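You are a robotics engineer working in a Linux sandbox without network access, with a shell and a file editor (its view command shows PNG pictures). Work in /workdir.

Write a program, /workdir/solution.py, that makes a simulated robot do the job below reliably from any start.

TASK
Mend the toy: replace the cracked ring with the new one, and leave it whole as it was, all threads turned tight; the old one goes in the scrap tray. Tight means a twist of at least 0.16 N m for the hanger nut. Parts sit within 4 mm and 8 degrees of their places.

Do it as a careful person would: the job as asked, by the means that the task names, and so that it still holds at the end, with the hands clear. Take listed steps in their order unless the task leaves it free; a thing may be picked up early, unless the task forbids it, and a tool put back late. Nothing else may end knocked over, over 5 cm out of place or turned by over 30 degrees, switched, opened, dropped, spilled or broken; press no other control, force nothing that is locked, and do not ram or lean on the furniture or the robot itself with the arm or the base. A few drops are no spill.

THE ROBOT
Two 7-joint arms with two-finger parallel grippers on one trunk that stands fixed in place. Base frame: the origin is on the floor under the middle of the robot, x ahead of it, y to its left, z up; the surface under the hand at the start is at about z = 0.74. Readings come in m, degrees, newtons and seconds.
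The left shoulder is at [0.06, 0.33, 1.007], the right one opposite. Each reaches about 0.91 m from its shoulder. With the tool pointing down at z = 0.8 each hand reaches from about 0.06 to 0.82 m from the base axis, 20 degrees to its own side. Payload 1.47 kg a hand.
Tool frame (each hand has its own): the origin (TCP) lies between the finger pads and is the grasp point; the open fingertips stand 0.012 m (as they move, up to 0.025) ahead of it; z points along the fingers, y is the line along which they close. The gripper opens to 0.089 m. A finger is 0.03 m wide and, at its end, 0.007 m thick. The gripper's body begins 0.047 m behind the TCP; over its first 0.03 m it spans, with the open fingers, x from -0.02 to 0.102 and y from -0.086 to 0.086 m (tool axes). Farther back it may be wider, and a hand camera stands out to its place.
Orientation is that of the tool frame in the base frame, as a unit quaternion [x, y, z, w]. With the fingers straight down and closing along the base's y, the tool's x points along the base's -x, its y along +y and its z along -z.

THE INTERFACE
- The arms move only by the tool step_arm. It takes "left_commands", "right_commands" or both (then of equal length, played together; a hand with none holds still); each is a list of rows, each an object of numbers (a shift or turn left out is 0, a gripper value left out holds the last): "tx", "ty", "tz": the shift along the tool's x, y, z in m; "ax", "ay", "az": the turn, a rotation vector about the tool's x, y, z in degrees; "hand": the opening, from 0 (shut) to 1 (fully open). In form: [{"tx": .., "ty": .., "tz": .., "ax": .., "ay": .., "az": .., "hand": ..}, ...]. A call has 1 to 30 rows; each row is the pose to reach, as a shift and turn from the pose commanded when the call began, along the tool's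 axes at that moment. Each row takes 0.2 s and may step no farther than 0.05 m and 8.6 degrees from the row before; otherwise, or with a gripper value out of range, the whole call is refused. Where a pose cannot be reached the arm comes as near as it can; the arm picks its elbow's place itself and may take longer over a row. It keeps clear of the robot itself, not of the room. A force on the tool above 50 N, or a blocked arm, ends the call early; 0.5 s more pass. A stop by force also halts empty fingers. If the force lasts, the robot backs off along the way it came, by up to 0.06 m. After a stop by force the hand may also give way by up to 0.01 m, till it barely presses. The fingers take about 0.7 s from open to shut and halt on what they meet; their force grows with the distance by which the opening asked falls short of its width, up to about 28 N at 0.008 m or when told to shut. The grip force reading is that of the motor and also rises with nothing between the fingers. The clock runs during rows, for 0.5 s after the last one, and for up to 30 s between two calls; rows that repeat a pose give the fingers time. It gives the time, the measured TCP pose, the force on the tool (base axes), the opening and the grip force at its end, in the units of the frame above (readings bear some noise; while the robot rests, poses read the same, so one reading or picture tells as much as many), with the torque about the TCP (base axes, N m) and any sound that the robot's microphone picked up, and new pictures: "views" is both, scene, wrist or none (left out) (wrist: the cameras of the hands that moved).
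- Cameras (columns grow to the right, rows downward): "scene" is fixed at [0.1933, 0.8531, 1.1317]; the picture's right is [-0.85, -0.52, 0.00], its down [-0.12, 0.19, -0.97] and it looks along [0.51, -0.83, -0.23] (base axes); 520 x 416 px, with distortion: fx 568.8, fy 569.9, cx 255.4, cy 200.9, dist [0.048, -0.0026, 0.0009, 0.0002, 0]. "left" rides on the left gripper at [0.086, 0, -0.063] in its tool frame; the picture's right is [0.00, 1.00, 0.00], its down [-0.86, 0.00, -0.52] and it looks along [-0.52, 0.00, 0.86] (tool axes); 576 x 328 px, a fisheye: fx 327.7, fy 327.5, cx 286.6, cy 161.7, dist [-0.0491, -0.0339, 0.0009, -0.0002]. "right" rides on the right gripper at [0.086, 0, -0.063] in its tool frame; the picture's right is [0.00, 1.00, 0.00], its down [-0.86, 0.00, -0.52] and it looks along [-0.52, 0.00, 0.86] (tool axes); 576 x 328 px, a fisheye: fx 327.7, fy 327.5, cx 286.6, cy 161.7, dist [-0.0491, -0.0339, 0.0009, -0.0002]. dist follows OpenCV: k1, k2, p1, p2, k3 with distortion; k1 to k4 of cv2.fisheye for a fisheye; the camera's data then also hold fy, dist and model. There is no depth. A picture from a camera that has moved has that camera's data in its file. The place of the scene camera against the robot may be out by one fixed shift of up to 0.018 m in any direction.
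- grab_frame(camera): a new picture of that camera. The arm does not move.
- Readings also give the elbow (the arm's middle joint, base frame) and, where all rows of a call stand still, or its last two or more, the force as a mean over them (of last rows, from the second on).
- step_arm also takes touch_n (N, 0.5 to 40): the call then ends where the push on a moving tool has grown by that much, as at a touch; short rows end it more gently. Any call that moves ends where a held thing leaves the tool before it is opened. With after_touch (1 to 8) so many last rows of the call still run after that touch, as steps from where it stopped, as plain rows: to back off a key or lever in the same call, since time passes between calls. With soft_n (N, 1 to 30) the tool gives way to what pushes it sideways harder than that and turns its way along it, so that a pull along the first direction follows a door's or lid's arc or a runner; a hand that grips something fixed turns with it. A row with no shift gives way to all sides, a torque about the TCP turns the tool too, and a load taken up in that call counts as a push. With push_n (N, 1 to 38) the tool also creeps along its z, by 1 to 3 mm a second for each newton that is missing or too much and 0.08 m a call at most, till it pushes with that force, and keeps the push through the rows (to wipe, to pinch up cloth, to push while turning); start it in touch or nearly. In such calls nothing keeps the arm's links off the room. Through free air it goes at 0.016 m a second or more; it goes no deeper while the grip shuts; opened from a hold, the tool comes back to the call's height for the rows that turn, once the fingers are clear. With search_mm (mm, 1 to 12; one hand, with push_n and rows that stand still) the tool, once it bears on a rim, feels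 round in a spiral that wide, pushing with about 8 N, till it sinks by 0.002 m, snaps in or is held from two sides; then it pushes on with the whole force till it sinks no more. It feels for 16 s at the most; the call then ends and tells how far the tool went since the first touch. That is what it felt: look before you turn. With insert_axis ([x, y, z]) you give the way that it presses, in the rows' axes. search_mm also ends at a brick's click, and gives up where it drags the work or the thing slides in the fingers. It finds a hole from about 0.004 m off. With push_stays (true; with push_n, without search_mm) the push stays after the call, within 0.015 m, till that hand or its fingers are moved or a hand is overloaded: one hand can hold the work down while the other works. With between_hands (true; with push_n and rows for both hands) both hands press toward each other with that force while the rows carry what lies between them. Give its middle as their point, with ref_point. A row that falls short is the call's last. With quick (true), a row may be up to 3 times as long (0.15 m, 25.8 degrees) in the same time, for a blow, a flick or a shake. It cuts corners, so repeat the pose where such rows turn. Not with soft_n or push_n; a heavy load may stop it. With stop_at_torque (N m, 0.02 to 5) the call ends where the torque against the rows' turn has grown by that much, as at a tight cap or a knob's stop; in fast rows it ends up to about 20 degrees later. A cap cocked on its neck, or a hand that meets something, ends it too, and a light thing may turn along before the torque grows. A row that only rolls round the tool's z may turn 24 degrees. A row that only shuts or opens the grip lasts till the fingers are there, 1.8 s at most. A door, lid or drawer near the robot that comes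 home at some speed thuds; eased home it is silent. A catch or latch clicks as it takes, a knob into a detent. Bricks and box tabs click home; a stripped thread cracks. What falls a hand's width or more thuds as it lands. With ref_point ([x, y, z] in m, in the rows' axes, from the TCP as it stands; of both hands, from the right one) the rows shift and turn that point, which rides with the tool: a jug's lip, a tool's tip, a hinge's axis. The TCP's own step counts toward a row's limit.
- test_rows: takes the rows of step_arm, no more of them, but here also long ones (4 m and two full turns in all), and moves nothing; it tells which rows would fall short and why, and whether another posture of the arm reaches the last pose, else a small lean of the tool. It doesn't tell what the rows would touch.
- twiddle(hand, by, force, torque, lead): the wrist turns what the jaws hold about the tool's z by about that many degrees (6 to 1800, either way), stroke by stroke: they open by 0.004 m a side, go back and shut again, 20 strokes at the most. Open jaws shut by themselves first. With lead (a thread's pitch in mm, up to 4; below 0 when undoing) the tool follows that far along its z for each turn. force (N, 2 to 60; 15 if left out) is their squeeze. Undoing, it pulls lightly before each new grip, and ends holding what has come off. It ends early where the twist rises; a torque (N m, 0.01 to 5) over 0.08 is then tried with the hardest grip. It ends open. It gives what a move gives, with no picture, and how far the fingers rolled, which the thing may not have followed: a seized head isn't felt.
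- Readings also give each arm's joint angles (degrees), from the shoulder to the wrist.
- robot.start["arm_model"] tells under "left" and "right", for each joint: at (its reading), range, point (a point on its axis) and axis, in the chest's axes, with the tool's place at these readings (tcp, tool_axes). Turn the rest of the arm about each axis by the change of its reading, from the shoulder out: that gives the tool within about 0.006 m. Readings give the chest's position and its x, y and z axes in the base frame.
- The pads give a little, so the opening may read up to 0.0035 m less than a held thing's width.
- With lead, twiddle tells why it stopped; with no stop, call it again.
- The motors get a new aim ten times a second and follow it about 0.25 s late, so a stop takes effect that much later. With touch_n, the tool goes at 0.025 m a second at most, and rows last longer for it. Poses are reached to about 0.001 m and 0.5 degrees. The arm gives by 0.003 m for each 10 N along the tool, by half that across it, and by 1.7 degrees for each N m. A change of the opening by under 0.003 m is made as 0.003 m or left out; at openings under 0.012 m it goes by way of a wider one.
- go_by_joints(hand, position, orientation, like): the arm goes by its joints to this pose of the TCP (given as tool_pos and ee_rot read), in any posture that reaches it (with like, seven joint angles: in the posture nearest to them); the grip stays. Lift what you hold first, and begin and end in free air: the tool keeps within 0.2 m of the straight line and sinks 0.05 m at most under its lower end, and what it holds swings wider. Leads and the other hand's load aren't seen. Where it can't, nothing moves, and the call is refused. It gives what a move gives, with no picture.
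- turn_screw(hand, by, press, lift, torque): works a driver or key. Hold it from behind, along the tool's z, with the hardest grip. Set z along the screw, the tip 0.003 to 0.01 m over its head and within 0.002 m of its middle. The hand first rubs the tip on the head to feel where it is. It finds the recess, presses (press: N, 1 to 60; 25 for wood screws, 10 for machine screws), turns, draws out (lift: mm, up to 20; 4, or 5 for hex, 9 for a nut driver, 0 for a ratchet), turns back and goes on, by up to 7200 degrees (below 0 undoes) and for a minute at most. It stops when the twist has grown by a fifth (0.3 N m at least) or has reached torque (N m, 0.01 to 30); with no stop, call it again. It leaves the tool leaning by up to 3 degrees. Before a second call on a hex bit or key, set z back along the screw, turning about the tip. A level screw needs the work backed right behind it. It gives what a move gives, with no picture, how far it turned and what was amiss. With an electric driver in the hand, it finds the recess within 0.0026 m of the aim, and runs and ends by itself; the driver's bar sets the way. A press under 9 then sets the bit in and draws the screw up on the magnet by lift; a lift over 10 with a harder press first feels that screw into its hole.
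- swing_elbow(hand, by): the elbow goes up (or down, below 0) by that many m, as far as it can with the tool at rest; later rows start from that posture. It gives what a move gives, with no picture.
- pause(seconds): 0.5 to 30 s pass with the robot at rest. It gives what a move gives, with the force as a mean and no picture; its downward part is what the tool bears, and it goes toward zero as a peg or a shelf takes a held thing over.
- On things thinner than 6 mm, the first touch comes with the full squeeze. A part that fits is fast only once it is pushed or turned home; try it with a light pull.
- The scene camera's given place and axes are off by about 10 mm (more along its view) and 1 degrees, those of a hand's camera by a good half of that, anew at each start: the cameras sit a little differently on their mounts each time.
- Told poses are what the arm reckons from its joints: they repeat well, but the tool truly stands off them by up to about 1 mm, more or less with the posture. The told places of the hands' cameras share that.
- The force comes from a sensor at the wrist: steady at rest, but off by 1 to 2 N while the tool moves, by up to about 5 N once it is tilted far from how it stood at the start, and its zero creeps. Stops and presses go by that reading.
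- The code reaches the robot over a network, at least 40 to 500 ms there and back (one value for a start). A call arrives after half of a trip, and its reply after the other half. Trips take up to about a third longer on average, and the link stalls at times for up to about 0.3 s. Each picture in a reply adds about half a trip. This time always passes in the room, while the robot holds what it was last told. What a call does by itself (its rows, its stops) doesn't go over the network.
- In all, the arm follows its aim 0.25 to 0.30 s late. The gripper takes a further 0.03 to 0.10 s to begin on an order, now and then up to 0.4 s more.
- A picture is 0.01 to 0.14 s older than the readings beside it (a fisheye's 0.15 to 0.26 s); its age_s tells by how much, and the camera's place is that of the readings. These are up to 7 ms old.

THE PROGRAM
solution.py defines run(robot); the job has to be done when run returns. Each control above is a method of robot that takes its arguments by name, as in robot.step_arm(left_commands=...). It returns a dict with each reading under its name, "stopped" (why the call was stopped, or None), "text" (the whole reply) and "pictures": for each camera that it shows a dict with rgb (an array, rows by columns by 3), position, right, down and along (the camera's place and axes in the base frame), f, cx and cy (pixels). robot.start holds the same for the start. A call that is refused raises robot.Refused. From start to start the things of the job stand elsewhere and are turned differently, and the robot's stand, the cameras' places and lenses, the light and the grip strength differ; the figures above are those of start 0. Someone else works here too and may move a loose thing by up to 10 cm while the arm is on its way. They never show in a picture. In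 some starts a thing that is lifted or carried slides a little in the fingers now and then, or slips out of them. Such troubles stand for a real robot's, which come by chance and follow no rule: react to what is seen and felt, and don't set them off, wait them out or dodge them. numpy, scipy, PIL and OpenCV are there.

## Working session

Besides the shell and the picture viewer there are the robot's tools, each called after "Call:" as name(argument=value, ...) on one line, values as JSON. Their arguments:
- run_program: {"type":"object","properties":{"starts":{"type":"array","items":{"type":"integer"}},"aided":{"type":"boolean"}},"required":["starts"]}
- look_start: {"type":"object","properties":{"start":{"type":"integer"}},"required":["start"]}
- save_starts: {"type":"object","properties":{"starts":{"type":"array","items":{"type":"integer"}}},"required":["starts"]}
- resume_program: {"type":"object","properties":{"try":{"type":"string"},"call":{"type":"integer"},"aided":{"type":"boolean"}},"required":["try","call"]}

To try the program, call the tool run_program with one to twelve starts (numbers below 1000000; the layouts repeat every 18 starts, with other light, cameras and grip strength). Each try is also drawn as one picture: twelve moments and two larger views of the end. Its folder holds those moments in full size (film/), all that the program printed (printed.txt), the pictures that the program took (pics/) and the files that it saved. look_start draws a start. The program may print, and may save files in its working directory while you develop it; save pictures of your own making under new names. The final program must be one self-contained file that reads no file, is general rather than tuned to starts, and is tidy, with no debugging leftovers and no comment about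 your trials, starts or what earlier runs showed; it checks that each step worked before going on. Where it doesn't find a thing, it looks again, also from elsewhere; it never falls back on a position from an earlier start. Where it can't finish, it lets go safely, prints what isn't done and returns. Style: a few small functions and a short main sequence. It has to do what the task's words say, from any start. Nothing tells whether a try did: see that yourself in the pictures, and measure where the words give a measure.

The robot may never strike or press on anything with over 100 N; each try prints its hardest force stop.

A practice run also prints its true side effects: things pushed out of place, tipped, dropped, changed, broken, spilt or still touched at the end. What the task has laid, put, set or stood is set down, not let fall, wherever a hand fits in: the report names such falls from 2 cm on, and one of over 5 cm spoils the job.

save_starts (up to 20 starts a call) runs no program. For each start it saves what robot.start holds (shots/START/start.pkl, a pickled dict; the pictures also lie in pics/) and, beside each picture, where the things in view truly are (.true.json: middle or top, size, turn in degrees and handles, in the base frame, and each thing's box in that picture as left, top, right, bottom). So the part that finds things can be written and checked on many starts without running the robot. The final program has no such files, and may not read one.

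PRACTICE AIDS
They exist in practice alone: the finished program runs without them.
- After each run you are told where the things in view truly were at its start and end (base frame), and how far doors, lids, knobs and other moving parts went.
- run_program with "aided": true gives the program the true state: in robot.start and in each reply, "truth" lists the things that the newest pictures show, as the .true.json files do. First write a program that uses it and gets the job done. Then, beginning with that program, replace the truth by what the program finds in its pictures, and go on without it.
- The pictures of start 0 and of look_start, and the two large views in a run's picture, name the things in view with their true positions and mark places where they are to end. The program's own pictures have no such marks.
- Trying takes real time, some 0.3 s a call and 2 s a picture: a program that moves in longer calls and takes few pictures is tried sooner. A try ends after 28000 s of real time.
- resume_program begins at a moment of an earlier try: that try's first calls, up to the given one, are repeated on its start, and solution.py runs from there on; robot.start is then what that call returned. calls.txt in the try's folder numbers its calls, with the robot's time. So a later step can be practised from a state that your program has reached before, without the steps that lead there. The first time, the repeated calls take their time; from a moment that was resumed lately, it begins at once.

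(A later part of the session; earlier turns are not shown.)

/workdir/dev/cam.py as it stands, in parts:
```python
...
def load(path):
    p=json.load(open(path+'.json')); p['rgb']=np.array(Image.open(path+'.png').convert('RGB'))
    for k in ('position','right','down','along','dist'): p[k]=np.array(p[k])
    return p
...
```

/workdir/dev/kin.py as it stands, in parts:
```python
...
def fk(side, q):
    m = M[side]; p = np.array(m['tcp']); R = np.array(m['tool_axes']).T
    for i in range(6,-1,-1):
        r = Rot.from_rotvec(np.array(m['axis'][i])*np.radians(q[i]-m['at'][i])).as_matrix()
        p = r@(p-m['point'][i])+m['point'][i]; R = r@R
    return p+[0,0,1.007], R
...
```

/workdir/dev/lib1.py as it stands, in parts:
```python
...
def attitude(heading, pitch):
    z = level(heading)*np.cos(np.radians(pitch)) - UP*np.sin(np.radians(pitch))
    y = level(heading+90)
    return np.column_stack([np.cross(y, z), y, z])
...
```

View /workdir/my/starts6.png

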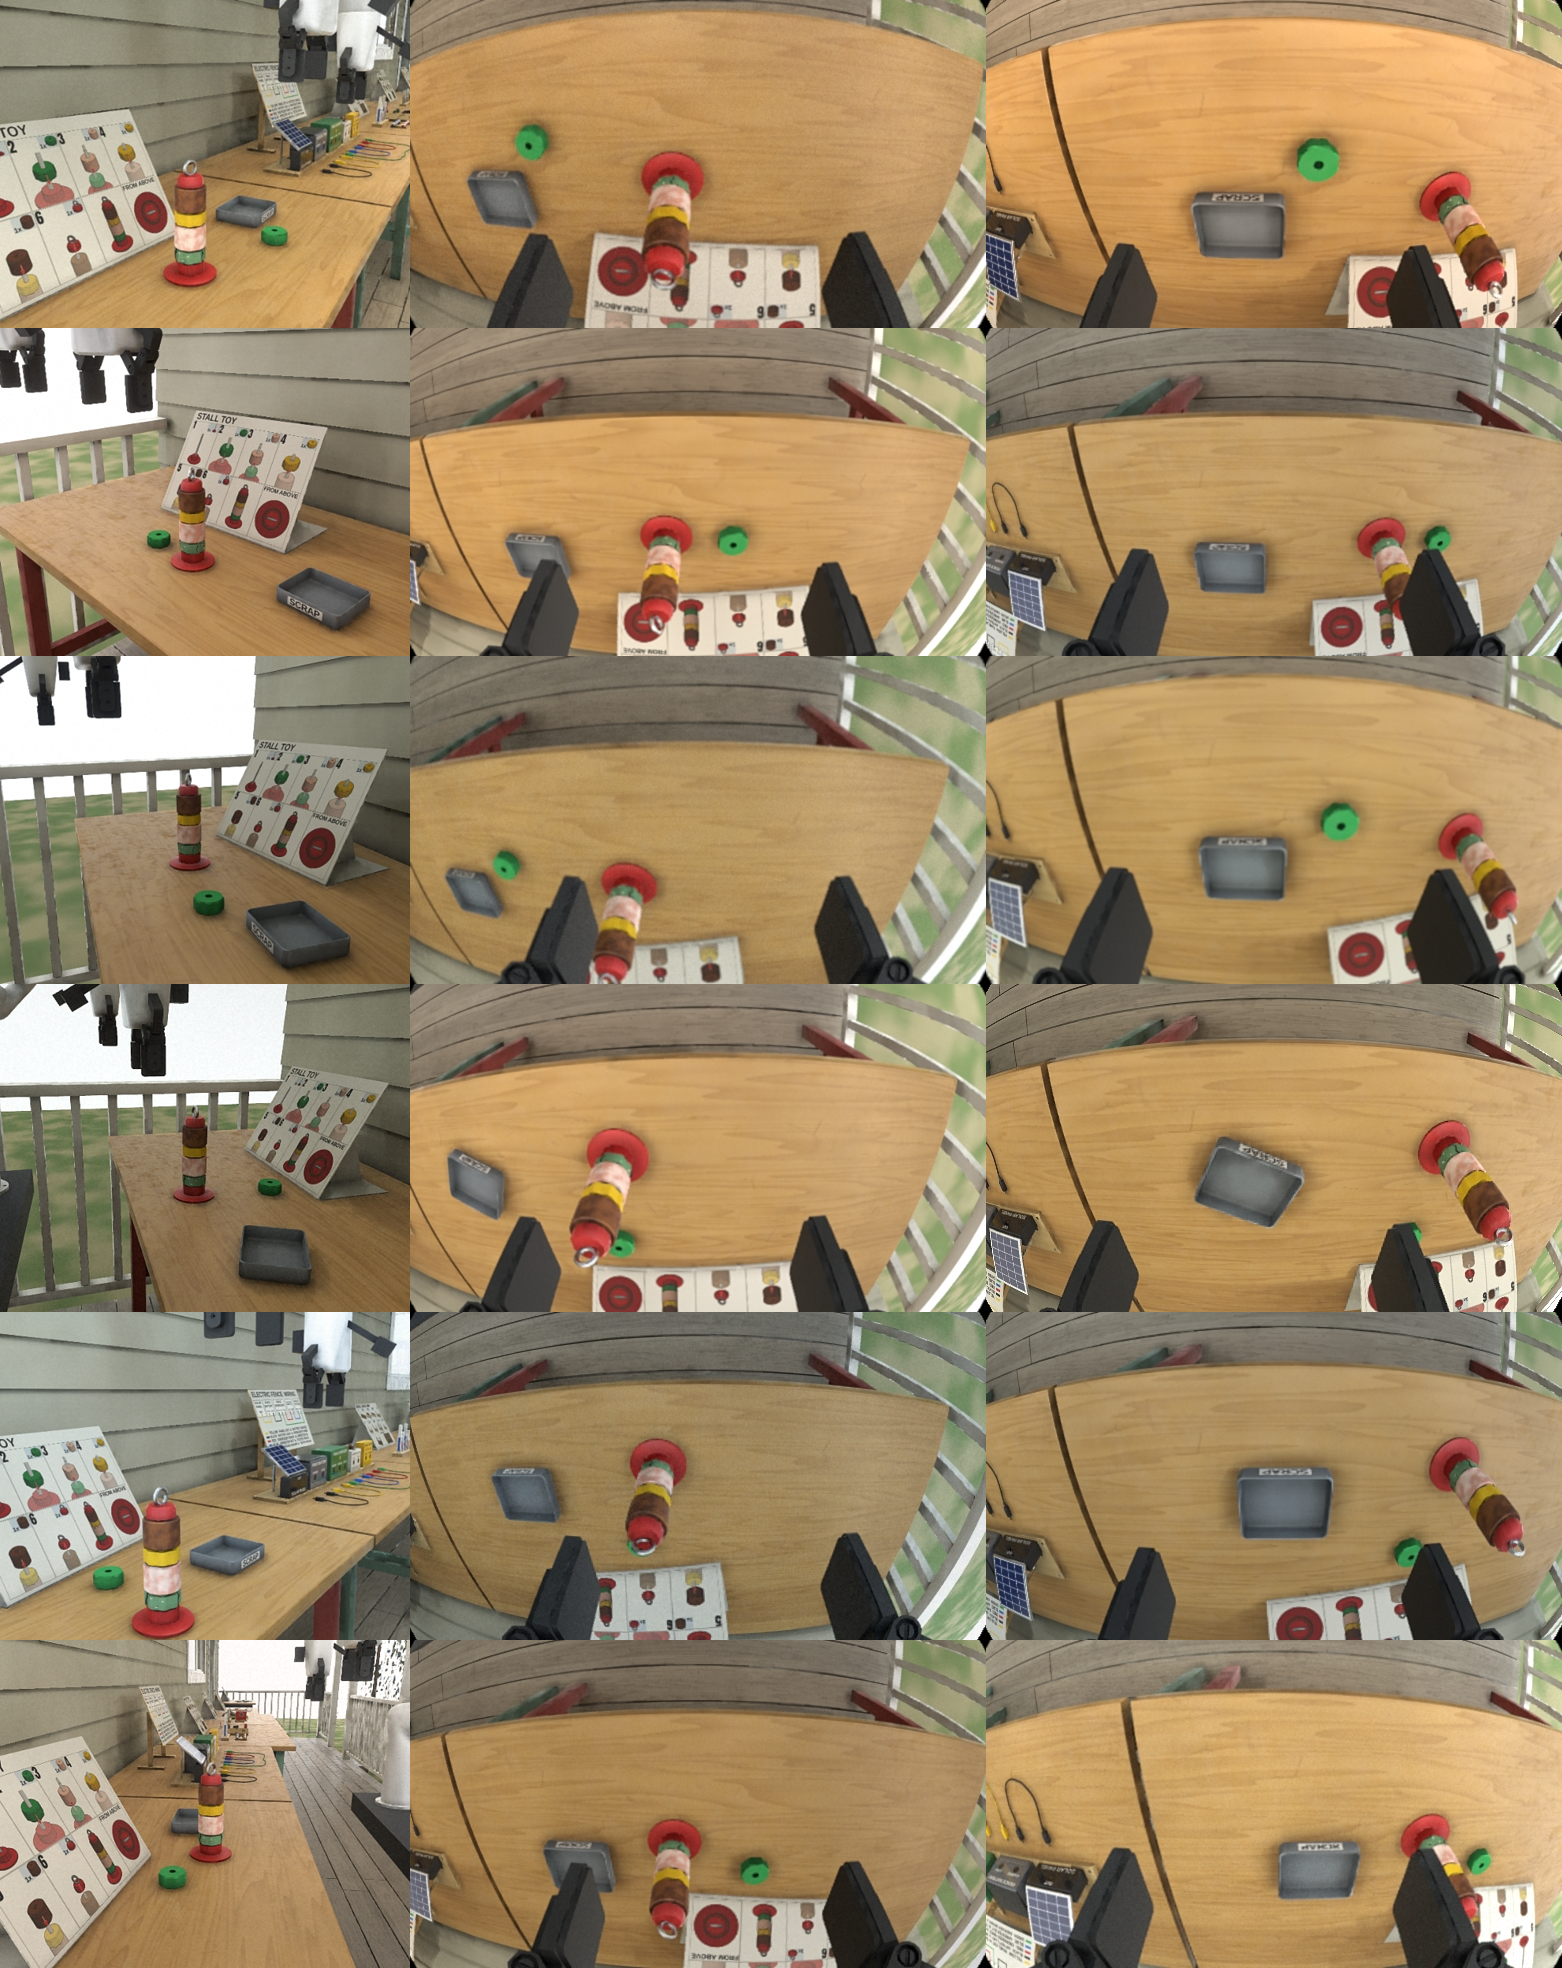

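```bash
cd /workdir; python3 - <<'E'
import json,numpy as np,pickle,glob
for s in range(18):
    T={}
    for c in ('scene','left','right'):
        for t in json.load(open(f'shots/{s}/pics/000_{c}.true.json'))['things']: T[t['name']]=t
    st=pickle.load(open(f'shots/{s}/start.pkl','rb'))
    toy=np.array(T['toy spindle']['centre'][:2]); ring=np.array(T['ring']['centre'][:2]); tray=np.array(T['scrap tray']['centre'][:2])
    L=np.array([0.06,0.33]);R=np.array([0.06,-0.33])
    az=lambda p,s:round(np.degrees(np.arctan2(*(p-s)[::-1])))
    d=lambda p,s:round(float(np.linalg.norm(p-s)),2)
    print(s,'toy',toy,'L',d(toy,L),az(toy,L),'R',d(toy,R),az(toy,R),'ring',ring,d(ring,toy),az(ring,toy),'L',d(ring,L),'tray',tray,T['scrap tray']['yaw'],'L',d(tray,L),'R',d(tray,R),az(tray,R),np.round(st['left_tool_pos'],2),np.round(st['right_tool_pos'],2), [k for k in T if k not in ('toy spindle','ring','pink salt lick','yellow roller','brown molasses lick','hanger nut','cracked ring','toy scrap','scrap tray')])
E
ls runs/007_start2 runs/007_start2/pics runs/005_start17/pics runs/006_start17/pics runs/004_start7/pics; cat runs/008_start17/printed.txt | cut -c1-400
```

```text
0 toy [0.585 0.223] L 0.54 -12 R 0.76 46 ring [0.511 0.005] 0.23 -109 L 0.56 tray [ 0.625 -0.1  ] -90.0 L 0.71 R 0.61 22 [0.38 0.26 1.11] [ 0.39 -0.05  1.05] []
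runs/004_start7/pics:
000_left.json
000_left.png
000_right.json
000_right.png
000_scene.json
000_scene.png
043_right.json
043_right.png
043_scene.json
043_scene.png
045_right.json
045_right.png
048_right.json
048_right.png

runs/005_start17/pics:
000_left.json
000_left.png
000_right.json
000_right.png
000_scene.json
000_scene.png
004_right.json
004_right.png
004_scene.json
004_scene.png
005_right.json
005_right.png
005_scene.json
005_scene.png
006_right.json
006_right.png
006_scene.json
006_scene.png
007_scene.json
007_scene.png
008_scene.json
008_scene.png
009_scene.json
009_scene.png
010_scene.json
010_scene.png
015_scene.json
015_scene.png
016_scene.json
016_scene.png
017_scene.json
017_scene.png
018_scene.json
018_scene.png
019_scene.json
019_scene.png
020_scene.json
020_scene.png
021_scene.json
021_scene.png
022_scene.json
022_scene.png
025_scene.json
025_scene.png
028_scene.json
028_scene.png
031_scene.json
031_scene.png
034_scene.json
034_scene.png
037_scene.json
037_scene.png
038_left.json
038_left.png
038_scene.json
038_scene.png

runs/006_start17/pics:
044_left.json
044_left.png
044_scene.json
044_scene.png
053_left.json
053_left.png
055_left.json
055_left.png
055_scene.json
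055_scene.png
056_left.json
056_left.png
056_scene.json
056_scene.png
057_left.json
057_left.png
057_scene.json
057_scene.png
058_left.json
058_left.png
058_scene.json
058_scene.png
059_left.json
059_left.png
059_scene.json
059_scene.png
064_scene.json
064_scene.png
074_scene.json
074_scene.png
084_scene.json
084_scene.png
094_scene.json
094_scene.png

runs/007_start2:
calls.txt
film
film.png
log.pkl
pics
printed.txt
solution.py

runs/007_start2/pics:
000_left.json
000_left.png
000_right.json
000_right.png
000_scene.json
000_scene.png
005_left.json
005_left.png
008_left.json
008_left.png
012_left.json
012_left.png
016_left.json
016_left.png
021_left.json
021_left.png
024_left.json
024_left.png
027_left.json
027_left.png
042_right.json
042_right.png
045_right.json
045_right.png
049_right.json
049_right.png
054_right.json
054_right.png
joints r t 2.1 [ 0.4499 -0.1987  1.0496] err [-0.1  1.3 -0.4] [ 0.   0.2 -0.1] F [0.1, -0.2, -0.2] w 0.0888 [  28  -13   -8  117   -2   76 -150]
joints l t 8.9 [0.4999 0.3001 1.1   ] err [-0.1  0.1  0. ] [-0.1  0.  -0.1] F [0.0, -0.1, 0.1] w 0.0888 [  3  -7   0 103   0  84 134]
{'stopped': None, 'text': 'right hand would fall short: row 2 (row 2: the arm is stretched; short by 0.235 m and 0.0 degrees; no clear posture reaches the last pose from here)', 'right hand would fall short': 'row 2 (row 2: the arm is stretched; short by 0.235 m and 0.0 degrees; no clear posture reaches the last pose from here)', 'truth': [{'name': 'toy spindle', 'centre': [0.524, 0.246, 0.829], '
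   stopped stopped in row 7 (right hand): the force on the tool changed by as much as was asked; the 
touch r t 20.7 [0.5065 0.2334 0.7724] err [0. 0. 0.] [0.1 0.  0.1] F [-0.9, -0.6, 0.9] w 0.064 [ 51  49  -3  88 -90   8 -78]
push r t 25.4 [0.5087 0.2379 0.7725] err [2.2 4.5 0.1] [ 0.2 -1.2  0.3] F [-0.7, -1.9, 19.4] w 0.0619 [ 52  50  -4  87 -93   8 -74]
None .0001, 1.0]]
[-1.8, -2.7, 20.5]
None -900.0 6 [-1.2, -1.8, 19.8]
 l t 105.2 [0.5269 0.2493 0.939 ] err [2.9 3.3 6.5] [0.3 0.  0.4] F [-0.1, -0.2, -0.2] w 0.0649 [  8   3   2 119   0  59 139]
       [('toy s', [0.527, 0.25, 0.829], -90.0, 0), ('hange', [0.527, 0.25, 0.933], 90.0, 0)]
it has come off its thread and is still held -550.0 4 [-1.2, -1.7, 19.7]
 l t 150.7 [0.5268 0.2499 0.9467] err [ 2.8  3.9 14.2] [-0.6 -0.2 -9.8] F [0.0, -0.1, -0.4] w 0.0437 [  7   2   2 119   0  59 150]
       [('toy s', [0.527, 0.25, 0.829], -90.0, 0), ('hange', [0.527, 0.25, 0.94], -80.0, 0)]Traceback (most recent call last):
  File "<stdin>", line 7, in <module>
KeyError: 'scrap tray'
```

```bash
cd /workdir; python3 - <<'E'
import json,numpy as np,pickle,glob
for s in range(18):
    T={}
    for c in ('scene','left','right'):
        for t in json.load(open(f'shots/{s}/pics/000_{c}.true.json'))['things']: T[t['name']]=t
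    st=pickle.load(open(f'shots/{s}/start.pkl','rb'))
    tr=T.get('toy scrap') or T.get('scrap tray')
    toy=np.array(T['toy spindle']['centre'][:2]); ring=np.array(T['ring']['centre'][:2]); tray=np.array((tr.get('top') or tr['centre'])[:2])
    L=np.array([0.06,0.33]);R=np.array([0.06,-0.33])
    az=lambda p,s:round(np.degrees(np.arctan2(*(p-s)[::-1])))
    d=lambda p,s:round(float(np.linalg.norm(p-s)),2)
    print(s,'toy',toy,'L',d(toy,L),az(toy,L),'R',d(toy,R),az(toy,R),'ring',ring,d(ring,toy),az(ring,toy),'L',d(ring,L),'tray',tray,tr['yaw'],'L',d(tray,L),'R',d(tray,R),az(tray,R),np.round(st['left_tool_pos'],2),np.round(st['right_tool_pos'],2), [k for k in T if k not in ('toy spindle','ring','pink salt lick','yellow roller','brown molasses lick','hanger nut','cracked ring','toy scrap','scrap tray')])
E
```

```text
0 toy [0.585 0.223] L 0.54 -12 R 0.76 46 ring [0.511 0.005] 0.23 -109 L 0.56 tray [ 0.625 -0.1  ] -90.0 L 0.71 R 0.61 22 [0.38 0.26 1.11] [ 0.39 -0.05  1.05] []
1 toy [0.607 0.185] L 0.57 -15 R 0.75 43 ring [0.628 0.026] 0.16 -82 L 0.64 tray [ 0.725 -0.2  ] -90.0 L 0.85 R 0.68 11 [0.31 0.23 1.16] [ 0.38 -0.1   1.13] []
2 toy [0.679 0.232] L 0.63 -9 R 0.84 42 ring [0.685 0.115] 0.12 -87 L 0.66 tray [ 0.534 -0.096] 173.0 L 0.64 R 0.53 26 [0.37 0.28 1.1 ] [ 0.39 -0.05  1.12] []
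3 toy [0.667 0.176] L 0.63 -14 R 0.79 40 ring [0.53  0.039] 0.19 -135 L 0.55 tray [ 0.675 -0.05 ] -90.0 L 0.72 R 0.68 24 [0.36 0.29 1.15] [ 0.38 -0.1   1.13] []
4 toy [0.663 0.081] L 0.65 -22 R 0.73 34 ring [0.663 0.202] 0.12 90 L 0.62 tray [ 0.725 -0.2  ] -90.0 L 0.85 R 0.68 11 [0.37 0.14 1.14] [ 0.37 -0.12  1.13] []
5 toy [0.657 0.129] L 0.63 -19 R 0.75 38 ring [0.513 0.063] 0.16 -155 L 0.53 tray [ 0.625 -0.15 ] -90.0 L 0.74 R 0.59 18 [0.35 0.18 1.12] [ 0.37 -0.12  1.13] []
6 toy [0.616 0.139] L 0.59 -19 R 0.73 40 ring [0.679 0.288] 0.16 67 L 0.62 tray [ 0.675 -0.05 ] -90.0 L 0.72 R 0.68 24 [0.35 0.18 1.13] [ 0.37 -0.12  1.08] []
7 toy [0.572 0.119] L 0.55 -22 R 0.68 41 ring [ 0.543 -0.061] 0.18 -99 L 0.62 tray [ 0.675 -0.2  ] -90.0 L 0.81 R 0.63 12 [0.35 0.17 1.14] [ 0.37 -0.14  1.12] []
8 toy [0.543 0.232] L 0.49 -11 R 0.74 49 ring [0.594 0.117] 0.13 -66 L 0.57 tray [ 0.625 -0.1  ] -90.0 L 0.71 R 0.61 22 [0.37 0.34 1.09] [ 0.32 -0.04  1.15] []
9 toy [0.623 0.278] L 0.57 -5 R 0.83 47 ring [0.572 0.141] 0.15 -110 L 0.55 tray [ 0.545 -0.031] 76.0 L 0.6 R 0.57 32 [0.44 0.48 1.06] [ 0.32 -0.05  1.15] []
10 toy [0.558 0.191] L 0.52 -16 R 0.72 46 ring [0.56  0.403] 0.21 89 L 0.51 tray [ 0.625 -0.05 ] -90.0 L 0.68 R 0.63 26 [0.37 0.28 1.12] [ 0.46 -0.07  1.15] []
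11 toy [0.468 0.118] L 0.46 -27 R 0.61 48 ring [0.602 0.146] 0.14 12 L 0.57 tray [ 0.625 -0.15 ] -90.0 L 0.74 R 0.59 18 [0.38 0.26 1.12] [ 0.38 -0.1   1.11] []
12 toy [0.672 0.322] L 0.61 -1 R 0.89 47 ring [0.635 0.09 ] 0.23 -99 L 0.62 tray [ 0.725 -0.05 ] -90.0 L 0.77 R 0.72 23 [0.39 0.44 1.07] [ 0.46 -0.    1.09] []
13 toy [0.678 0.191] L 0.63 -13 R 0.81 40 ring [0.616 0.047] 0.16 -113 L 0.62 tray [ 0.725 -0.2  ] -90.0 L 0.85 R 0.68 11 [0.32 0.22 1.16] [ 0.48 -0.1   1.12] []
14 toy [0.551 0.247] L 0.5 -10 R 0.76 50 ring [0.499 0.056] 0.2 -105 L 0.52 tray [ 0.675 -0.15 ] -90.0 L 0.78 R 0.64 16 [0.41 0.34 1.05] [ 0.39 -0.06  1.15] []
15 toy [0.532 0.185] L 0.49 -17 R 0.7 47 ring [0.714 0.162] 0.18 -7 L 0.68 tray [ 0.586 -0.117] -115.0 L 0.69 R 0.57 22 [0.36 0.29 1.09] [ 0.38 -0.09  1.07] []
16 toy [0.628 0.337] L 0.57 1 R 0.88 50 ring [0.608 0.179] 0.16 -97 L 0.57 tray [ 0.725 -0.05 ] -90.0 L 0.77 R 0.72 23 [0.37 0.37 1.08] [ 0.46 -0.01  1.08] []
17 toy [0.524 0.246] L 0.47 -10 R 0.74 51 ring [0.697 0.2  ] 0.18 -15 L 0.65 tray [ 0.582 -0.023] -90.0 L 0.63 R 0.61 30 [0.34 0.32 1.15] [ 0.39 -0.03  1.07] []
```

```bash
cd /workdir; python3 - <<'E'
from PIL import Image
import numpy as np
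fs=['runs/006_start17/pics/0%d_left.png'%i for i in (53,55,56,57,58,59)]+['runs/007_start2/pics/0%s.png'%i for i in ('05_left','21_left','24_left','45_right','49_right','54_right')]
ims=[np.array(Image.open(f).convert('RGB')) for f in fs]
Image.fromarray(np.vstack([np.hstack(ims[i:i+3]) for i in range(0,12,3)])).save('my/z.png')
E
```

```text
(no output)
```

View /workdir/my/z.png

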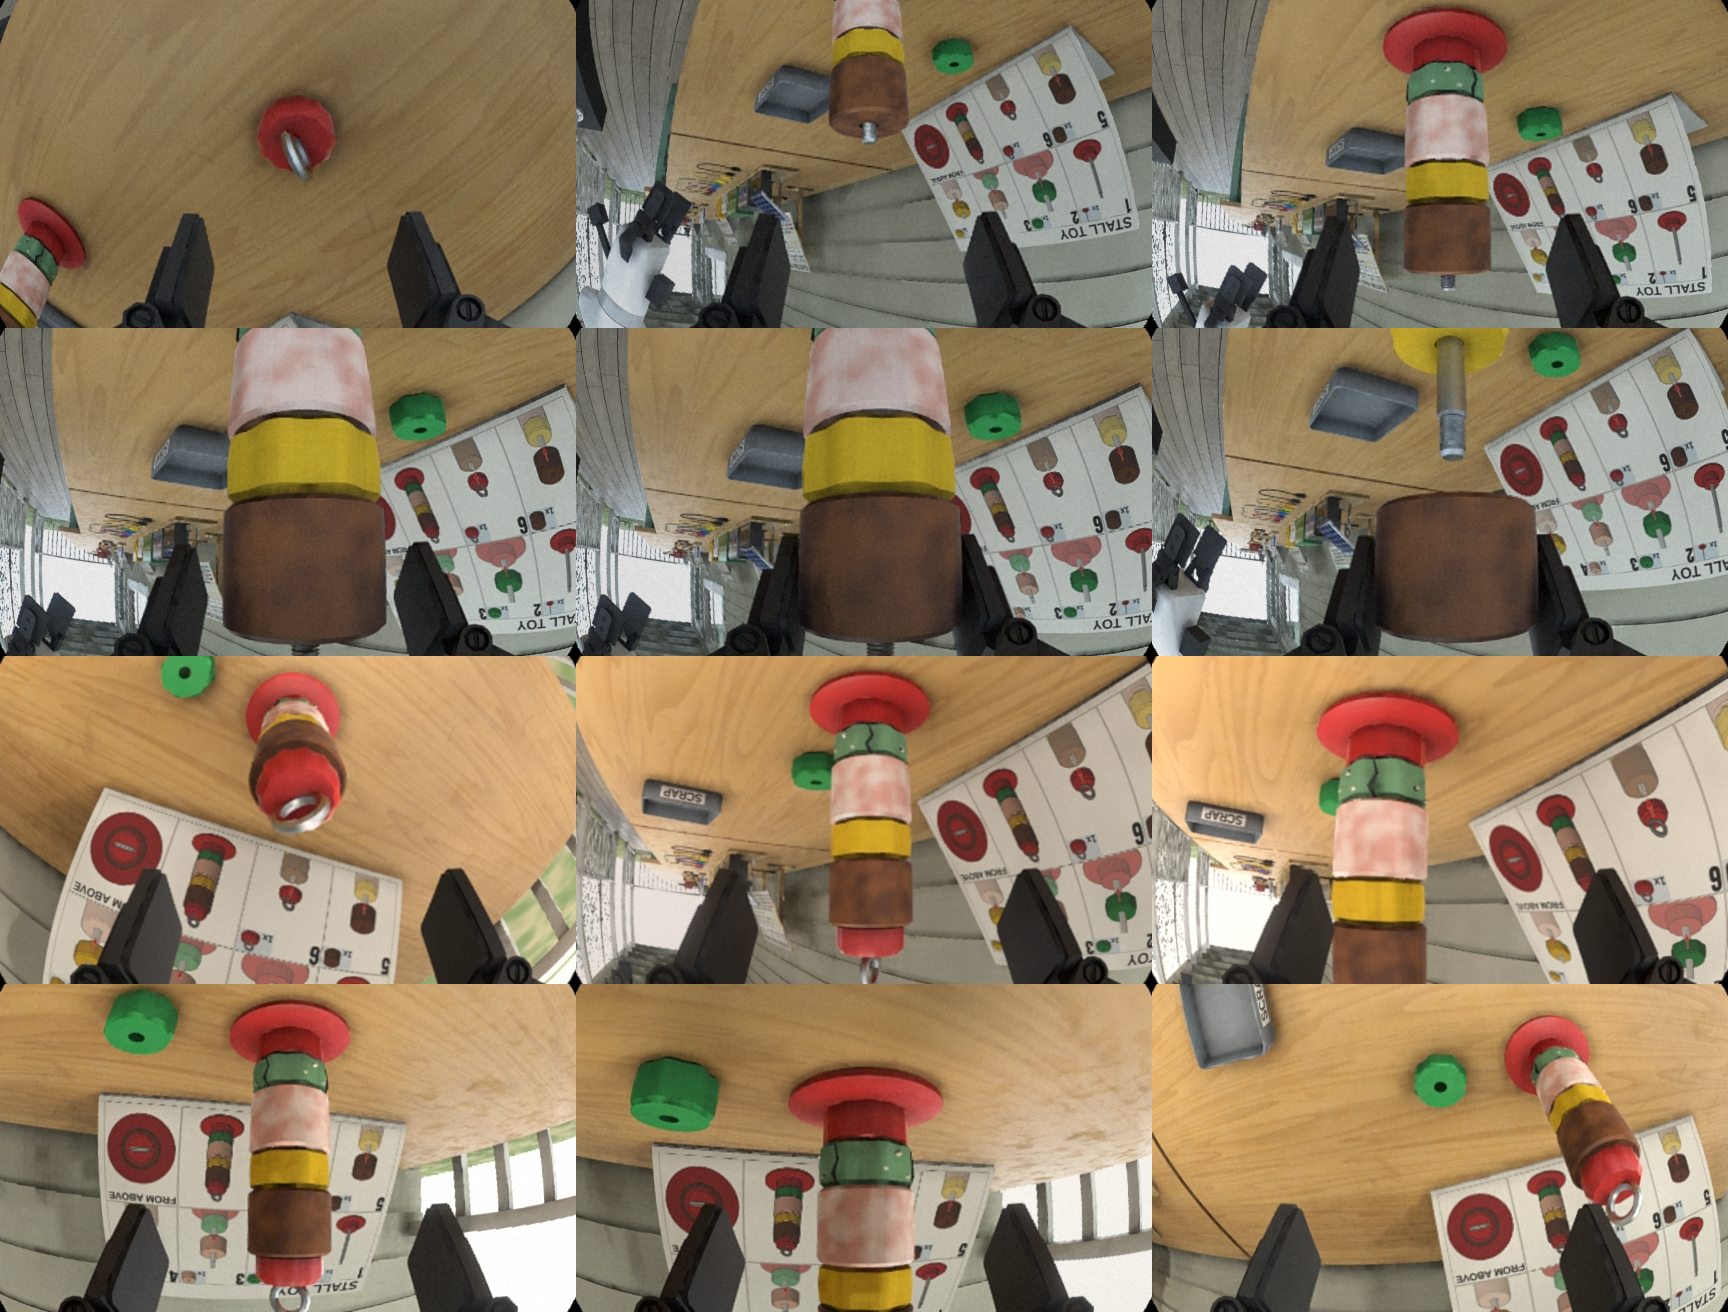

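```bash
cd /workdir; cut -c1-170 runs/007_start2/printed.txt | head -30; cut -c1-330 runs/009_start17/printed.txt | head -40;  cut -c1-330 runs/010_start17/printed.txt | head -20; cut -c1-200 runs/006_start17/printed.txt | head -50
```

```text
top l t 5.8 [0.6793 0.2327 1.0101] err [0.3 0.7 0.1] [-0.1  0.1  0. ] F [0.3, 0.3, 0.4] w 0.0888 [ 158  -43 -125   64  -34   89 -124]
top l t 10.2 [0.6789 0.2323 1.0105] err [-0.1  0.3  0.5] [-0.   0.  -0.1] F [0.0, 0.0, 0.4] w 0.0888 [ 162  -39 -135   65  -26   86  -37]
top l t 14.6 [0.679  0.2323 1.0101] err [0.  0.3 0.1] [-0.   0.1  0. ] F [0.1, 0.1, 0.3] w 0.0888 [ 162  -39 -133   65  -28   86   54]
top l t 18.9 [0.6791 0.2328 1.0101] err [0.1 0.8 0.1] [-0.  0. -0.] F [-0.2, 0.1, 0.4] w 0.0888 [ 162  -39 -136   64  -26   86  143]
side l t 25.0 [0.6176 0.3354 0.9009] err [0.4 0.5 0.9] [-0.2  0.2  0.2] F [0.1, -0.3, 0.4] w 0.0888 [ 106  -34 -112  122   20   31   91]
side l t 27.5 [0.6672 0.331  0.8608] err [0.3 1.3 0.8] [-0.3  0.2  0.2] F [-0.3, -0.3, 0.1] w 0.0888 [ 120  -43 -123  112   14   29   93]
side l t 29.8 [0.5984 0.2899 0.86  ] err [0.  1.4 0. ] [-0.2  0.1  0.1] F [-0.2, -0.3, 0.1] w 0.0888 [ 109  -37 -111  129   20   20   90]
x l t 31.3 [0.6176 0.3359 0.9509] err [0.4 1.  0.9] [-0.3  0.2  0.2] F [-0.1, -0.1, -0.1] w 0.0888 [ 100  -30 -105  119   21   37   94]
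small l t 32.1 [0.6172 0.3359 0.951 ] err [-0.1  1.2  0.4] [-0.1  0.3  0.2] F [-0.2, -0.2, 0.0] w 0.0888 [ 100  -30 -105  119   21   37   94]
small l t 33.6 [0.6175 0.3346 0.9509] err [0.2 0.3 0.5] [-0.1  0.3  0.2] F [0.0, -0.3, 0.2] w 0.0888 [ 100  -29 -105  119   21   37   94]
small l t 34.4 [0.6188 0.3362 0.9498] err [0.3 0.4 0.5] [-0.1  0.3  0.2] F [-0.1, -0.3, 0.1] w 0.0888 [ 100  -30 -106  119   20   37   94]
small l t 35.1 [0.616  0.3339 0.9497] err [ 0.1 -0.3 -0.3] [-0.1  0.3  0.2] F [-0.2, -0.2, 0.1] w 0.0888 [ 100  -29 -105  120   21   37   94]
small l t 35.9 [0.6152 0.3344 0.9487] err [ 0.3 -0.2 -0.1] [-0.1  0.1  0.1] F [-0.3, -0.1, 0.3] w 0.0888 [ 100  -29 -105  120   21   37   94]
small l t 36.7 [0.6168 0.3352 0.95  ] err [0.3 0.9 0.3] [-0.3  0.2  0.2] F [0.1, -0.2, 0.4] w 0.0888 [ 100  -30 -105  120   21   37   94]
far r t 45.2 [0.5016 0.1405 1.0306] err [0.4 0.  0.6] [ 0.1 -0.   0. ] F [-0.2, 0.0, 0.2] w 0.0888 [  44   20    8   86  -16   58 -140]
side r t 48.3 [0.5726 0.1767 0.9011] err [ 0.3 -0.4  1.1] [ 0.1 -0.1 -0.1] F [-0.1, 0.2, 0.0] w 0.0888 [  53   34  -12   98  -46    9 -118]
side r t 50.8 [0.5988 0.1902 0.8305] err [-0.2 -0.6  0.5] [ 0.1 -0.1  0. ] F [0.0, 0.1, 0.0] w 0.0888 [  54   47  -15   89  -47    4 -114]
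ring r t 57.8 [0.6052 0.1279 0.9997] err [-1.  -1.  -0.3] [-0.2 -0.5 -0.1] F [0.2, -0.1, -0.3] w 0.0888 [  51   62  -44   22   31   93 -136]
 l t 152.7 [0.5265 0.2499 0.9658] err [-0.2  0.1  0.8] [-0.5 -0.2 -0. ] F [0.0, -0.1, -0.5] w 0.0437 [  7   1   2 117   0  62 150]
   stopped stopped in row 8 (left hand): the force on the tool changed by as much as was asked; the c
touch 0.005 l t 156.6 [0.5323 0.2495 0.948 ] err [0. 0. 0.] [-0.5 -0.2 -0. ] F [-0.2, 0.0, -0.4] w 0.0437 [  7   3   2 117   0  60 150]
   stopped stopped in row 8 (left hand): the force on the tool changed by as much as was asked; the c
touch 0.003 l t 162.3 [0.5294 0.2502 0.9477] err [0. 0. 0.] [-0.4 -0.2 -0. ] F [-0.2, -0.1, -0.2] w 0.0437 [  7   2   2 118   0  60 150]
   stopped stopped in row 8 (left hand): the force on the tool changed by as much as was asked; the c
touch 0.002 l t 167.5 [0.5283 0.2491 0.9479] err [0. 0. 0.] [-0.5 -0.2 -0. ] F [0.0, -0.1, -0.1] w 0.0437 [  7   2   2 118   0  60 150]
   stopped stopped in row 7 (left hand): the force on the tool changed by as much as was asked; the c
touch 0.001 l t 172.7 [0.5274 0.2501 0.947 ] err [0. 0. 0.] [-0.4 -0.2 -0. ] F [-1.2, -0.8, -0.4] w 0.0437 [  7   2   2 118   0  59 150]
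   stopped stopped in row 10 (left hand): the force on the tool changed by as much as was asked; the 
touch 0 l t 178.3 [0.5269 0.2496 0.942 ] err [0. 0. 0.] [-0.5 -0.2 -0. ] F [0.6, -0.7, -0.6] w 0.0437 [  7   2   2 119  -1  58 150]
       [('toy s', [0.527, 0.25, 0.829], -90.0, 0), ('hange', [0.527, 0.25, 0.936], -80.0, 0)]
None 720.0 5 [-1.0, -1.6, 19.5] [0.0, 0.01, 0.0]
 l t 221.2 [0.5268 0.2497 0.9399] err [-0.1  0.1 -2.1] [   1.3   -1.8 -179.5] F [0.0, 0.0, 0.0] w 0.0649 [  4   2   6 120  -1  57 -30]
       [('toy s', [0.527, 0.25, 0.829], -90.0, 0), ('hange', [0.527, 0.25, 0.933], -80.0, 0)]
the twist at the wrist rose to the torque asked for 682.0 7 [-0.7, -1.3, 19.3] [-0.02, 0.0, 0.0]
 l t 281.1 [0.5268 0.2497 0.9373] err [-0.1  0.1 -4.7] [ -1.3   1.1 178.3] F [0.1, 0.0, 0.0] w 0.0649 [  5   2   5 120   0  57 -28]
       [('toy s', [0.527, 0.25, 0.829], -90.0, 0), ('hange', [0.527, 0.25, 0.93], -77.0, 0)]
 l t 284.0 [0.5271 0.2498 0.9378] err [0.3 0.1 0.5] [ 0.6  0.9 -0. ] F [1.0, 0.6, 2.2] w 0.0437 [  5   2   5 120   0  57 -29]
[-0.02, 0.0, 0.3]
[0.0, 0.02, 0.3]
[-0.01, -0.03, 0.28]
[0.01, -0.02, 0.31]
[0.01, 0.02, 0.31]
       [('toy s', [0.527, 0.25, 0.829], -90.0, 0), ('hange', [0.527, 0.25, 0.929], -82.0, 0)]
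   stopped stopped in row 8 (left hand): the force on the tool changed by as much as was asked; the c
touch [0.001, 0, 0] l t 157.2 [0.5283 0.2503 0.9479] err [0. 0. 0.] [-0.4 -0.2 -0. ] F [-0.1, 0.0, -0.4] w 0.0437 [  7   2   2 118   0  60 150]
search l t 162.9 [0.5264 0.2501 0.9421] err [-1.9 -0.2 -5.8] [-0.6 -0.5 -0. ] F [1.3, -0.3, -0.5] w 0.0437 [  7   2   2 119   0  58 150]
stopped in row 5 (left hand): it sank and bears again, or is held from two sides; the commanded pose is now the measured one | ['stopped in row 5 (left hand): it sank and bears again, or is held from two sides; the commanded pose is now the measured one'] [-0.9, -1.6, 19.5]
       [('toy s', [0.527, 0.25, 0.829], -90.0, 0), ('hange', [0.527, 0.25, 0.936], -80.0, 0)]
lifted l t 166.6 [0.5262 0.2497 0.9596] err [-0.2 -0.4 -0.4] [-0.5 -0.4 -0. ] F [-0.1, -0.3, -0.6] w 0.0437 [  7   1   2 118   0  61 150]
   stopped stopped in row 10 (left hand): the force on the tool changed by as much as was asked; the 
touch [0, 0.002, 0] l t 170.7 [0.5262 0.2503 0.9424] err [0. 0. 0.] [-0.3 -0.5  0.1] F [-1.2, -2.2, -0.2] w 0.0437 [  7   2   2 119   0  58 149]
search l t 180.9 [0.5217 0.252  0.9425] err [-4.5  1.7  0.1] [-0.7 -1.7  0.3] F [4.7, -2.3, -2.5] w 0.0437 [  7   0   2 122   0  56 149]
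stopped in row 5 (right hand): the held thing left the tool; the commanded pose is now the measured one | ['stopped in row 5 (right hand): the held thing left the tool; the commanded pose is now the measured one'] [0.4, -0.3, 19.3]
       [('toy s', [0.524, 0.252, 0.83], -89.0, 1), ('hange', [0.523, 0.252, 0.936], -79.0, 1)]
lifted l t 184.3 [0.519  0.2523 0.9602] err [-2.7  0.3  0.2] [-1.  -1.6  0.3] F [-0.1, -0.1, -0.5] w 0.0437 [  7  -2   2 120   0  59 149]
   stopped stopped in row 8 (left hand): the force on the tool changed by as much as was asked; the c
touch [-0.002, -0.002, 0] l t 188.1 [0.5229 0.2473 0.9478] err [0. 0. 0.] [-1.  -1.6  0.3] F [-0.1, 0.0, -0.3] w 0.0437 [  7   0   3 121   0  58 150]
search l t 194.9 [0.5243 0.252  0.9415] err [ 1.4  4.7 -6.3] [-0.6 -1.6  0.3] F [1.3, -0.1, -0.6] w 0.0437 [  7   1   2 121   0  57 149]
stopped in row 5 (left hand): it sank and bears again, or is held from two sides; the commanded pose is now the measured one | ['stopped in row 5 (left hand): it sank and bears again, or is held from two sides; the commanded pose is now the measured one'] [-1.9, -3.1, 21.2]
       [('toy s', [0.526, 0.252, 0.829], -89.0, 0), ('hange', [0.526, 0.252, 0.936], -78.0, 0)]
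lifted l t 198.1 [0.5234 0.2525 0.9601] err [-0.9  0.5  0.1] [-0.6 -1.7  0.3] F [0.0, -0.1, -0.5] w 0.0437 [  7  -1   2 119   0  60 149]
   stopped stopped in row 8 (left hand): the force on the tool changed by as much as was asked; the c
touch [0.0025, -0.001, 0] l t 201.8 [0.529  0.2487 0.9473] err [0. 0. 0.] [-0.6 -1.7  0.3] F [0.1, -0.1, -0.4] w 0.0437 [  7   1   2 119   0  58 149]
 t 199.0 [0.5065, 0.2354, 0.7725] [-0.281, 0.885, 0.113, 0.354] F [-0.6, -0.6, 0.2] T [0.05, -0.04, 0.01] w 0.064 0.0 [54.5, 49.5, -7.8, 88.1, -85.4, 5.4, -80.1]
 t 205.7 [0.4001, 0.0002, 0.9503] [-0.168, 0.952, 0.045, 0.253] F [-0.2, -0.5, -0.2] T [0.06, -0.02, 0.04] w 0.064 0.0 [55.1, -12.2, -8.5, 142.3, -34.1, 26.4, -126.0]
   stopped: stopped in row 8 (left hand): the force on the tool changed by as much
nut down t 213.6 [0.6198, 0.5003, 0.7677] [0.376, 0.927, -0.001, 0.0] F [-0.2, 0.1, 0.6] T [-0.02, 0.0, 0.0] w 0.0437 27.9 [-4.8, 37.8, -14.0, 99.4, 12.4, 44.3, 111.0]
 t 219.2 [0.5501, 0.4498, 1.0] [0.498, 0.867, 0.0, 0.0] F [-0.1, 0.2, -0.1] T [-0.04, 0.0, 0.01] w 0.0708 0.2 [1.3, 5.8, -15.8, 104.9, 1.6, 69.6, 105.4]
 t 221.6 [0.4667, 0.3286, 0.9994] [0.429, 0.822, -0.171, 0.332] F [-0.2, 0.3, -0.1] T [-0.01, 0.0, 0.0] w 0.0708 0.1 [4.2, -24.9, -20.1, 144.8, 43.8, 50.8, 83.4]
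 t 223.7 [0.4665, 0.3292, 0.8999] [0.429, 0.822, -0.173, 0.332] F [0.0, -0.1, 0.5] T [0.05, 0.04, 0.0] w 0.076 0.0 [8.9, -12.8, -24.5, 149.7, 59.5, 42.7, 63.2]
 t 228.9 [0.5223, 0.249, 0.8984] [0.43, 0.822, -0.173, 0.331] F [0.0, 0.0, 0.2] T [0.02, 0.04, -0.01] w 0.076 0.1 [16.7, -3.5, -16.7, 141.8, 71.4, 35.9, 66.0]
grip t 231.3 [0.5222, 0.2492, 0.8986] [0.429, 0.822, -0.173, 0.332] F [-0.1, 0.0, 0.2] T [0.02, 0.0, 0.01] w 0.0556 27.0 [16.7, -3.6, -16.8, 141.9, 71.4, 35.9, 66.0]
       toy spindle [0.524, 0.247, 0.829] -77.0 0
       brown molasses lick [0.524, 0.247, 0.885] -78.0 0
lifted t 235.3 [0.5223, 0.2495, 0.9732] [0.43, 0.822, -0.172, 0.332] F [0.0, 0.2, -1.2] T [-0.01, 0.03, -0.02] w 0.0556 27.6 [14.2, -13.0, -15.0, 140.0, 55.9, 39.7, 83.0]
       toy spindle [0.524, 0.247, 0.829] -77.0 0
       brown molasses lick [0.524, 0.247, 0.96] -78.0 0
   stopped: stopped in row 13 (left hand): the force on the tool changed by as muc
f 0.001 [ 1.1 -0.8 37.7] [0.0, 0.1, -1.1] [0.02, 0.03, -0.01]
       toy spindle [0.524, 0.247, 0.829] -77.0 0
-f 0.001 [-0.1  0.5 35.3] [-0.1, 0.1, -1.0] [0.02, 0.02, 0.0]
   stopped: stopped in row 13 (left hand): the force on the tool changed by as muc
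-f 0.002 [-1.2  1.1 38.2] [1.3, -0.6, -0.4] [0.0, 0.0, 0.0]
       toy spindle [0.524, 0.247, 0.829] -77.0 0
s 0.001 [ 0.5  0.6 34.9] [-0.2, 0.1, -0.8] [0.03, 0.04, 0.0]
   stopped: stopped in row 13 (left hand): the force on the tool changed by as muc
s 0.002 [ 0.9  0.4 38.5] [-0.2, 0.3, -1.2] [-0.02, 0.01, -0.01]
       toy spindle [0.524, 0.247, 0.829] -77.0 0
-s 0.001 [-0.6 -0.1 34.7] [0.0, 0.1, -0.9] [0.02, 0.04, -0.01]
   stopped: stopped in row 13 (left hand): the force on the tool changed by as muc
-s 0.002 [-2.1 -1.6 38.2] [-0.3, 0.1, -1.1] [0.02, 0.0, 0.02]
       toy spindle [0.522, 0.247, 0.829] -78.0 0
```

```bash
cd /workdir/dev; cat > t3.py <<'E'
from kin import *
def track(side, path, q):
    S=np.array([0.06,0.33 if side=='left' else -0.33,0])
    for d,z,rho,pitch in path:
        p=S+[d,0,z]
        def res(x):
            a,R=fk(side,x); return np.r_[(a-p)*1000, Rot.from_matrix(R.T@attitude(rho,pitch)).as_rotvec(degrees=True), x[2]*0.01]
        r=least_squares(res,q); q=r.x
    P=p-0.247*attitude(rho,pitch)[:,2]-S-[0,0,1.007]
    return np.round(q).astype(int), round(float(np.abs(r.fun[:6]).max()),1), round(float(np.linalg.norm(P)),3)
for side,q0 in (('right',[0,0,0,100,0,75,-150]),):
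  for pitch,ds in ((46,(0.36,0.42,0.72,0.78,0.82,0.85)),(90,(0.3,0.67,0.70,0.73))):
    for d in ds:
      for rho in ((-12,-25,-50,-80) if pitch==46 else (-30,)):
        out=[]
        for z in (0.78,1.0):
            a=np.array([0.5,1.0,-30,90]); b=np.array([d,z,rho,pitch])
            q,e,P=track(side,[a+(b-a)*t for t in np.linspace(0,1,7)],np.array(q0,float)); out.append(f'{q[[1,3,4,5,6]]} e{e} P{P}')
        print(side,pitch,d,rho,*out)
E
python3 t3.py
```

```text
right 46 0.36 -12 [  -1  160 -156   24  -12] e0.0 P0.202 [ -52  170  -27   20 -145] e0.0 P0.259
right 46 0.36 -25 [  -1  161 -131   28  -22] e0.0 P0.223 [ -49  165  -45   32 -115] e0.0 P0.276
right 46 0.36 -50 [  3 156 -91  39 -30] e0.0 P0.286 [-36 153 -51  58 -82] e0.0 P0.33
right 46 0.36 -80 [ 12 144 -59  53 -30] e0.0 P0.374 [-17 136 -43  79 -59] e0.0 P0.408
right 46 0.42 -12 [   8  149 -154   21  -15] e0.0 P0.259 [ -34  160  -36   12 -138] e0.0 P0.307
right 46 0.42 -25 [   8  149 -129   26  -26] e0.0 P0.279 [ -32  155  -52   25 -110] e0.0 P0.323
right 46 0.42 -50 [ 11 146 -91  38 -35] e0.0 P0.34 [-23 144 -54  52 -81] e0.0 P0.377
right 46 0.42 -80 [ 19 133 -58  54 -35] e0.0 P0.428 [ -7 126 -44  77 -61] e0.0 P0.458
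right 46 0.72 -12 [ 49  88 -93   5 -81] e0.0 P0.556 [  24   98  -30   17 -142] e0.0 P0.579
right 46 0.72 -25 [ 48  89 -83  17 -78] e0.0 P0.571 [  26   93  -44   28 -119] e0.0 P0.594
right 46 0.72 -50 [ 52  80 -65  40 -74] e0.0 P0.626 [ 34  77 -48  54 -97] e0.0 P0.647
right 46 0.72 -80 [ 72  43 -46  74 -70] e0.0 P0.712 [ 67  23 -10  89 -95] e1.7 P0.731
right 46 0.78 -12 [  58   75  -63    7 -111] e0.0 P0.615 [  36   79  -23   23 -149] e0.0 P0.637
right 46 0.78 -25 [ 58  72 -66  19 -97] e0.0 P0.631 [  39   74  -37   33 -127] e0.0 P0.651
right 46 0.78 -50 [ 66  57 -55  45 -86] e0.0 P0.684 [  51   50  -43   61 -106] e0.0 P0.704
right 46 0.78 -80 [ 87  23  -1  64 -85] e10.5 P0.771 [ 70  23  -1  74 -97] e13.8 P0.788
right 46 0.82 -12 [  66   62  -43   11 -130] e0.0 P0.655 [  47   63  -19   29 -153] e0.0 P0.675
right 46 0.82 -25 [  68   57  -52   23 -111] e0.0 P0.67 [  50   55  -32   39 -133] e0.0 P0.69
right 46 0.82 -50 [  88   23   -6   50 -108] e1.4 P0.723 [  70   23   -3   61 -120] e3.8 P0.742
right 46 0.82 -80 [ 89  23   0  52 -86] e20.3 P0.81 [ 72  23   0  63 -97] e22.6 P0.826
right 46 0.85 -12 [  76   45  -29   17 -143] e0.0 P0.685 [  58   43  -16   37 -157] e0.0 P0.704
right 46 0.85 -25 [  81   34  -39   30 -124] e0.0 P0.7 [  69   23  -10   50 -145] e0.4 P0.719
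right 46 0.85 -50 [  90   23   -1   38 -110] e9.9 P0.753 [  72   23   -1   51 -121] e10.2 P0.77
right 46 0.85 -80 [ 90  23   0  41 -86] e28.5 P0.839 [ 74  23   0  53 -97] e29.7 P0.855
right 90 0.3 -30 [  -8  163    0   25 -150] e0.0 P0.301 [ -35  143    0   72 -150] e0.0 P0.384
right 90 0.67 -30 [  52   70    0   57 -150] e0.0 P0.67 [  48   41    0   91 -150] e0.0 P0.712
right 90 0.7 -30 [  61   55    0   65 -150] e0.0 P0.7 [  59   23    0   94 -150] e3.6 P0.74
right 90 0.73 -30 [  78   23    0   78 -150] e1.0 P0.73 [  60   23    0   87 -150] e8.8 P0.768
```

Call:
save_starts(starts=[18,19,20,21,22,23,24,25,26,27,28,29,30,31,32,33,34,35])

```text
shots/18: start.pkl, pics/000_scene.true.json, pics/000_right.true.json, pics/000_left.true.json
shots/19: start.pkl, pics/000_scene.true.json, pics/000_right.true.json, pics/000_left.true.json
shots/20: start.pkl, pics/000_scene.true.json, pics/000_right.true.json, pics/000_left.true.json
shots/21: start.pkl, pics/000_scene.true.json, pics/000_right.true.json, pics/000_left.true.json
shots/22: start.pkl, pics/000_scene.true.json, pics/000_right.true.json, pics/000_left.true.json
shots/23: start.pkl, pics/000_scene.true.json, pics/000_right.true.json, pics/000_left.true.json
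shots/24: start.pkl, pics/000_scene.true.json, pics/000_right.true.json, pics/000_left.true.json
shots/25: start.pkl, pics/000_scene.true.json, pics/000_right.true.json, pics/000_left.true.json
shots/26: start.pkl, pics/000_scene.true.json, pics/000_right.true.json, pics/000_left.true.json
shots/27: start.pkl, pics/000_scene.true.json, pics/000_right.true.json, pics/000_left.true.json
shots/28: start.pkl, pics/000_scene.true.json, pics/000_right.true.json, pics/000_left.true.json
shots/29: start.pkl, pics/000_scene.true.json, pics/000_right.true.json, pics/000_left.true.json
shots/30: start.pkl, pics/000_scene.true.json, pics/000_right.true.json, pics/000_left.true.json
shots/31: start.pkl, pics/000_scene.true.json, pics/000_right.true.json, pics/000_left.true.json
shots/32: start.pkl, pics/000_scene.true.json, pics/000_right.true.json, pics/000_left.true.json
shots/33: start.pkl, pics/000_scene.true.json, pics/000_right.true.json, pics/000_left.true.json
shots/34: start.pkl, pics/000_scene.true.json, pics/000_right.true.json, pics/000_left.true.json
shots/35: start.pkl, pics/000_scene.true.json, pics/000_right.true.json, pics/000_left.true.json
```

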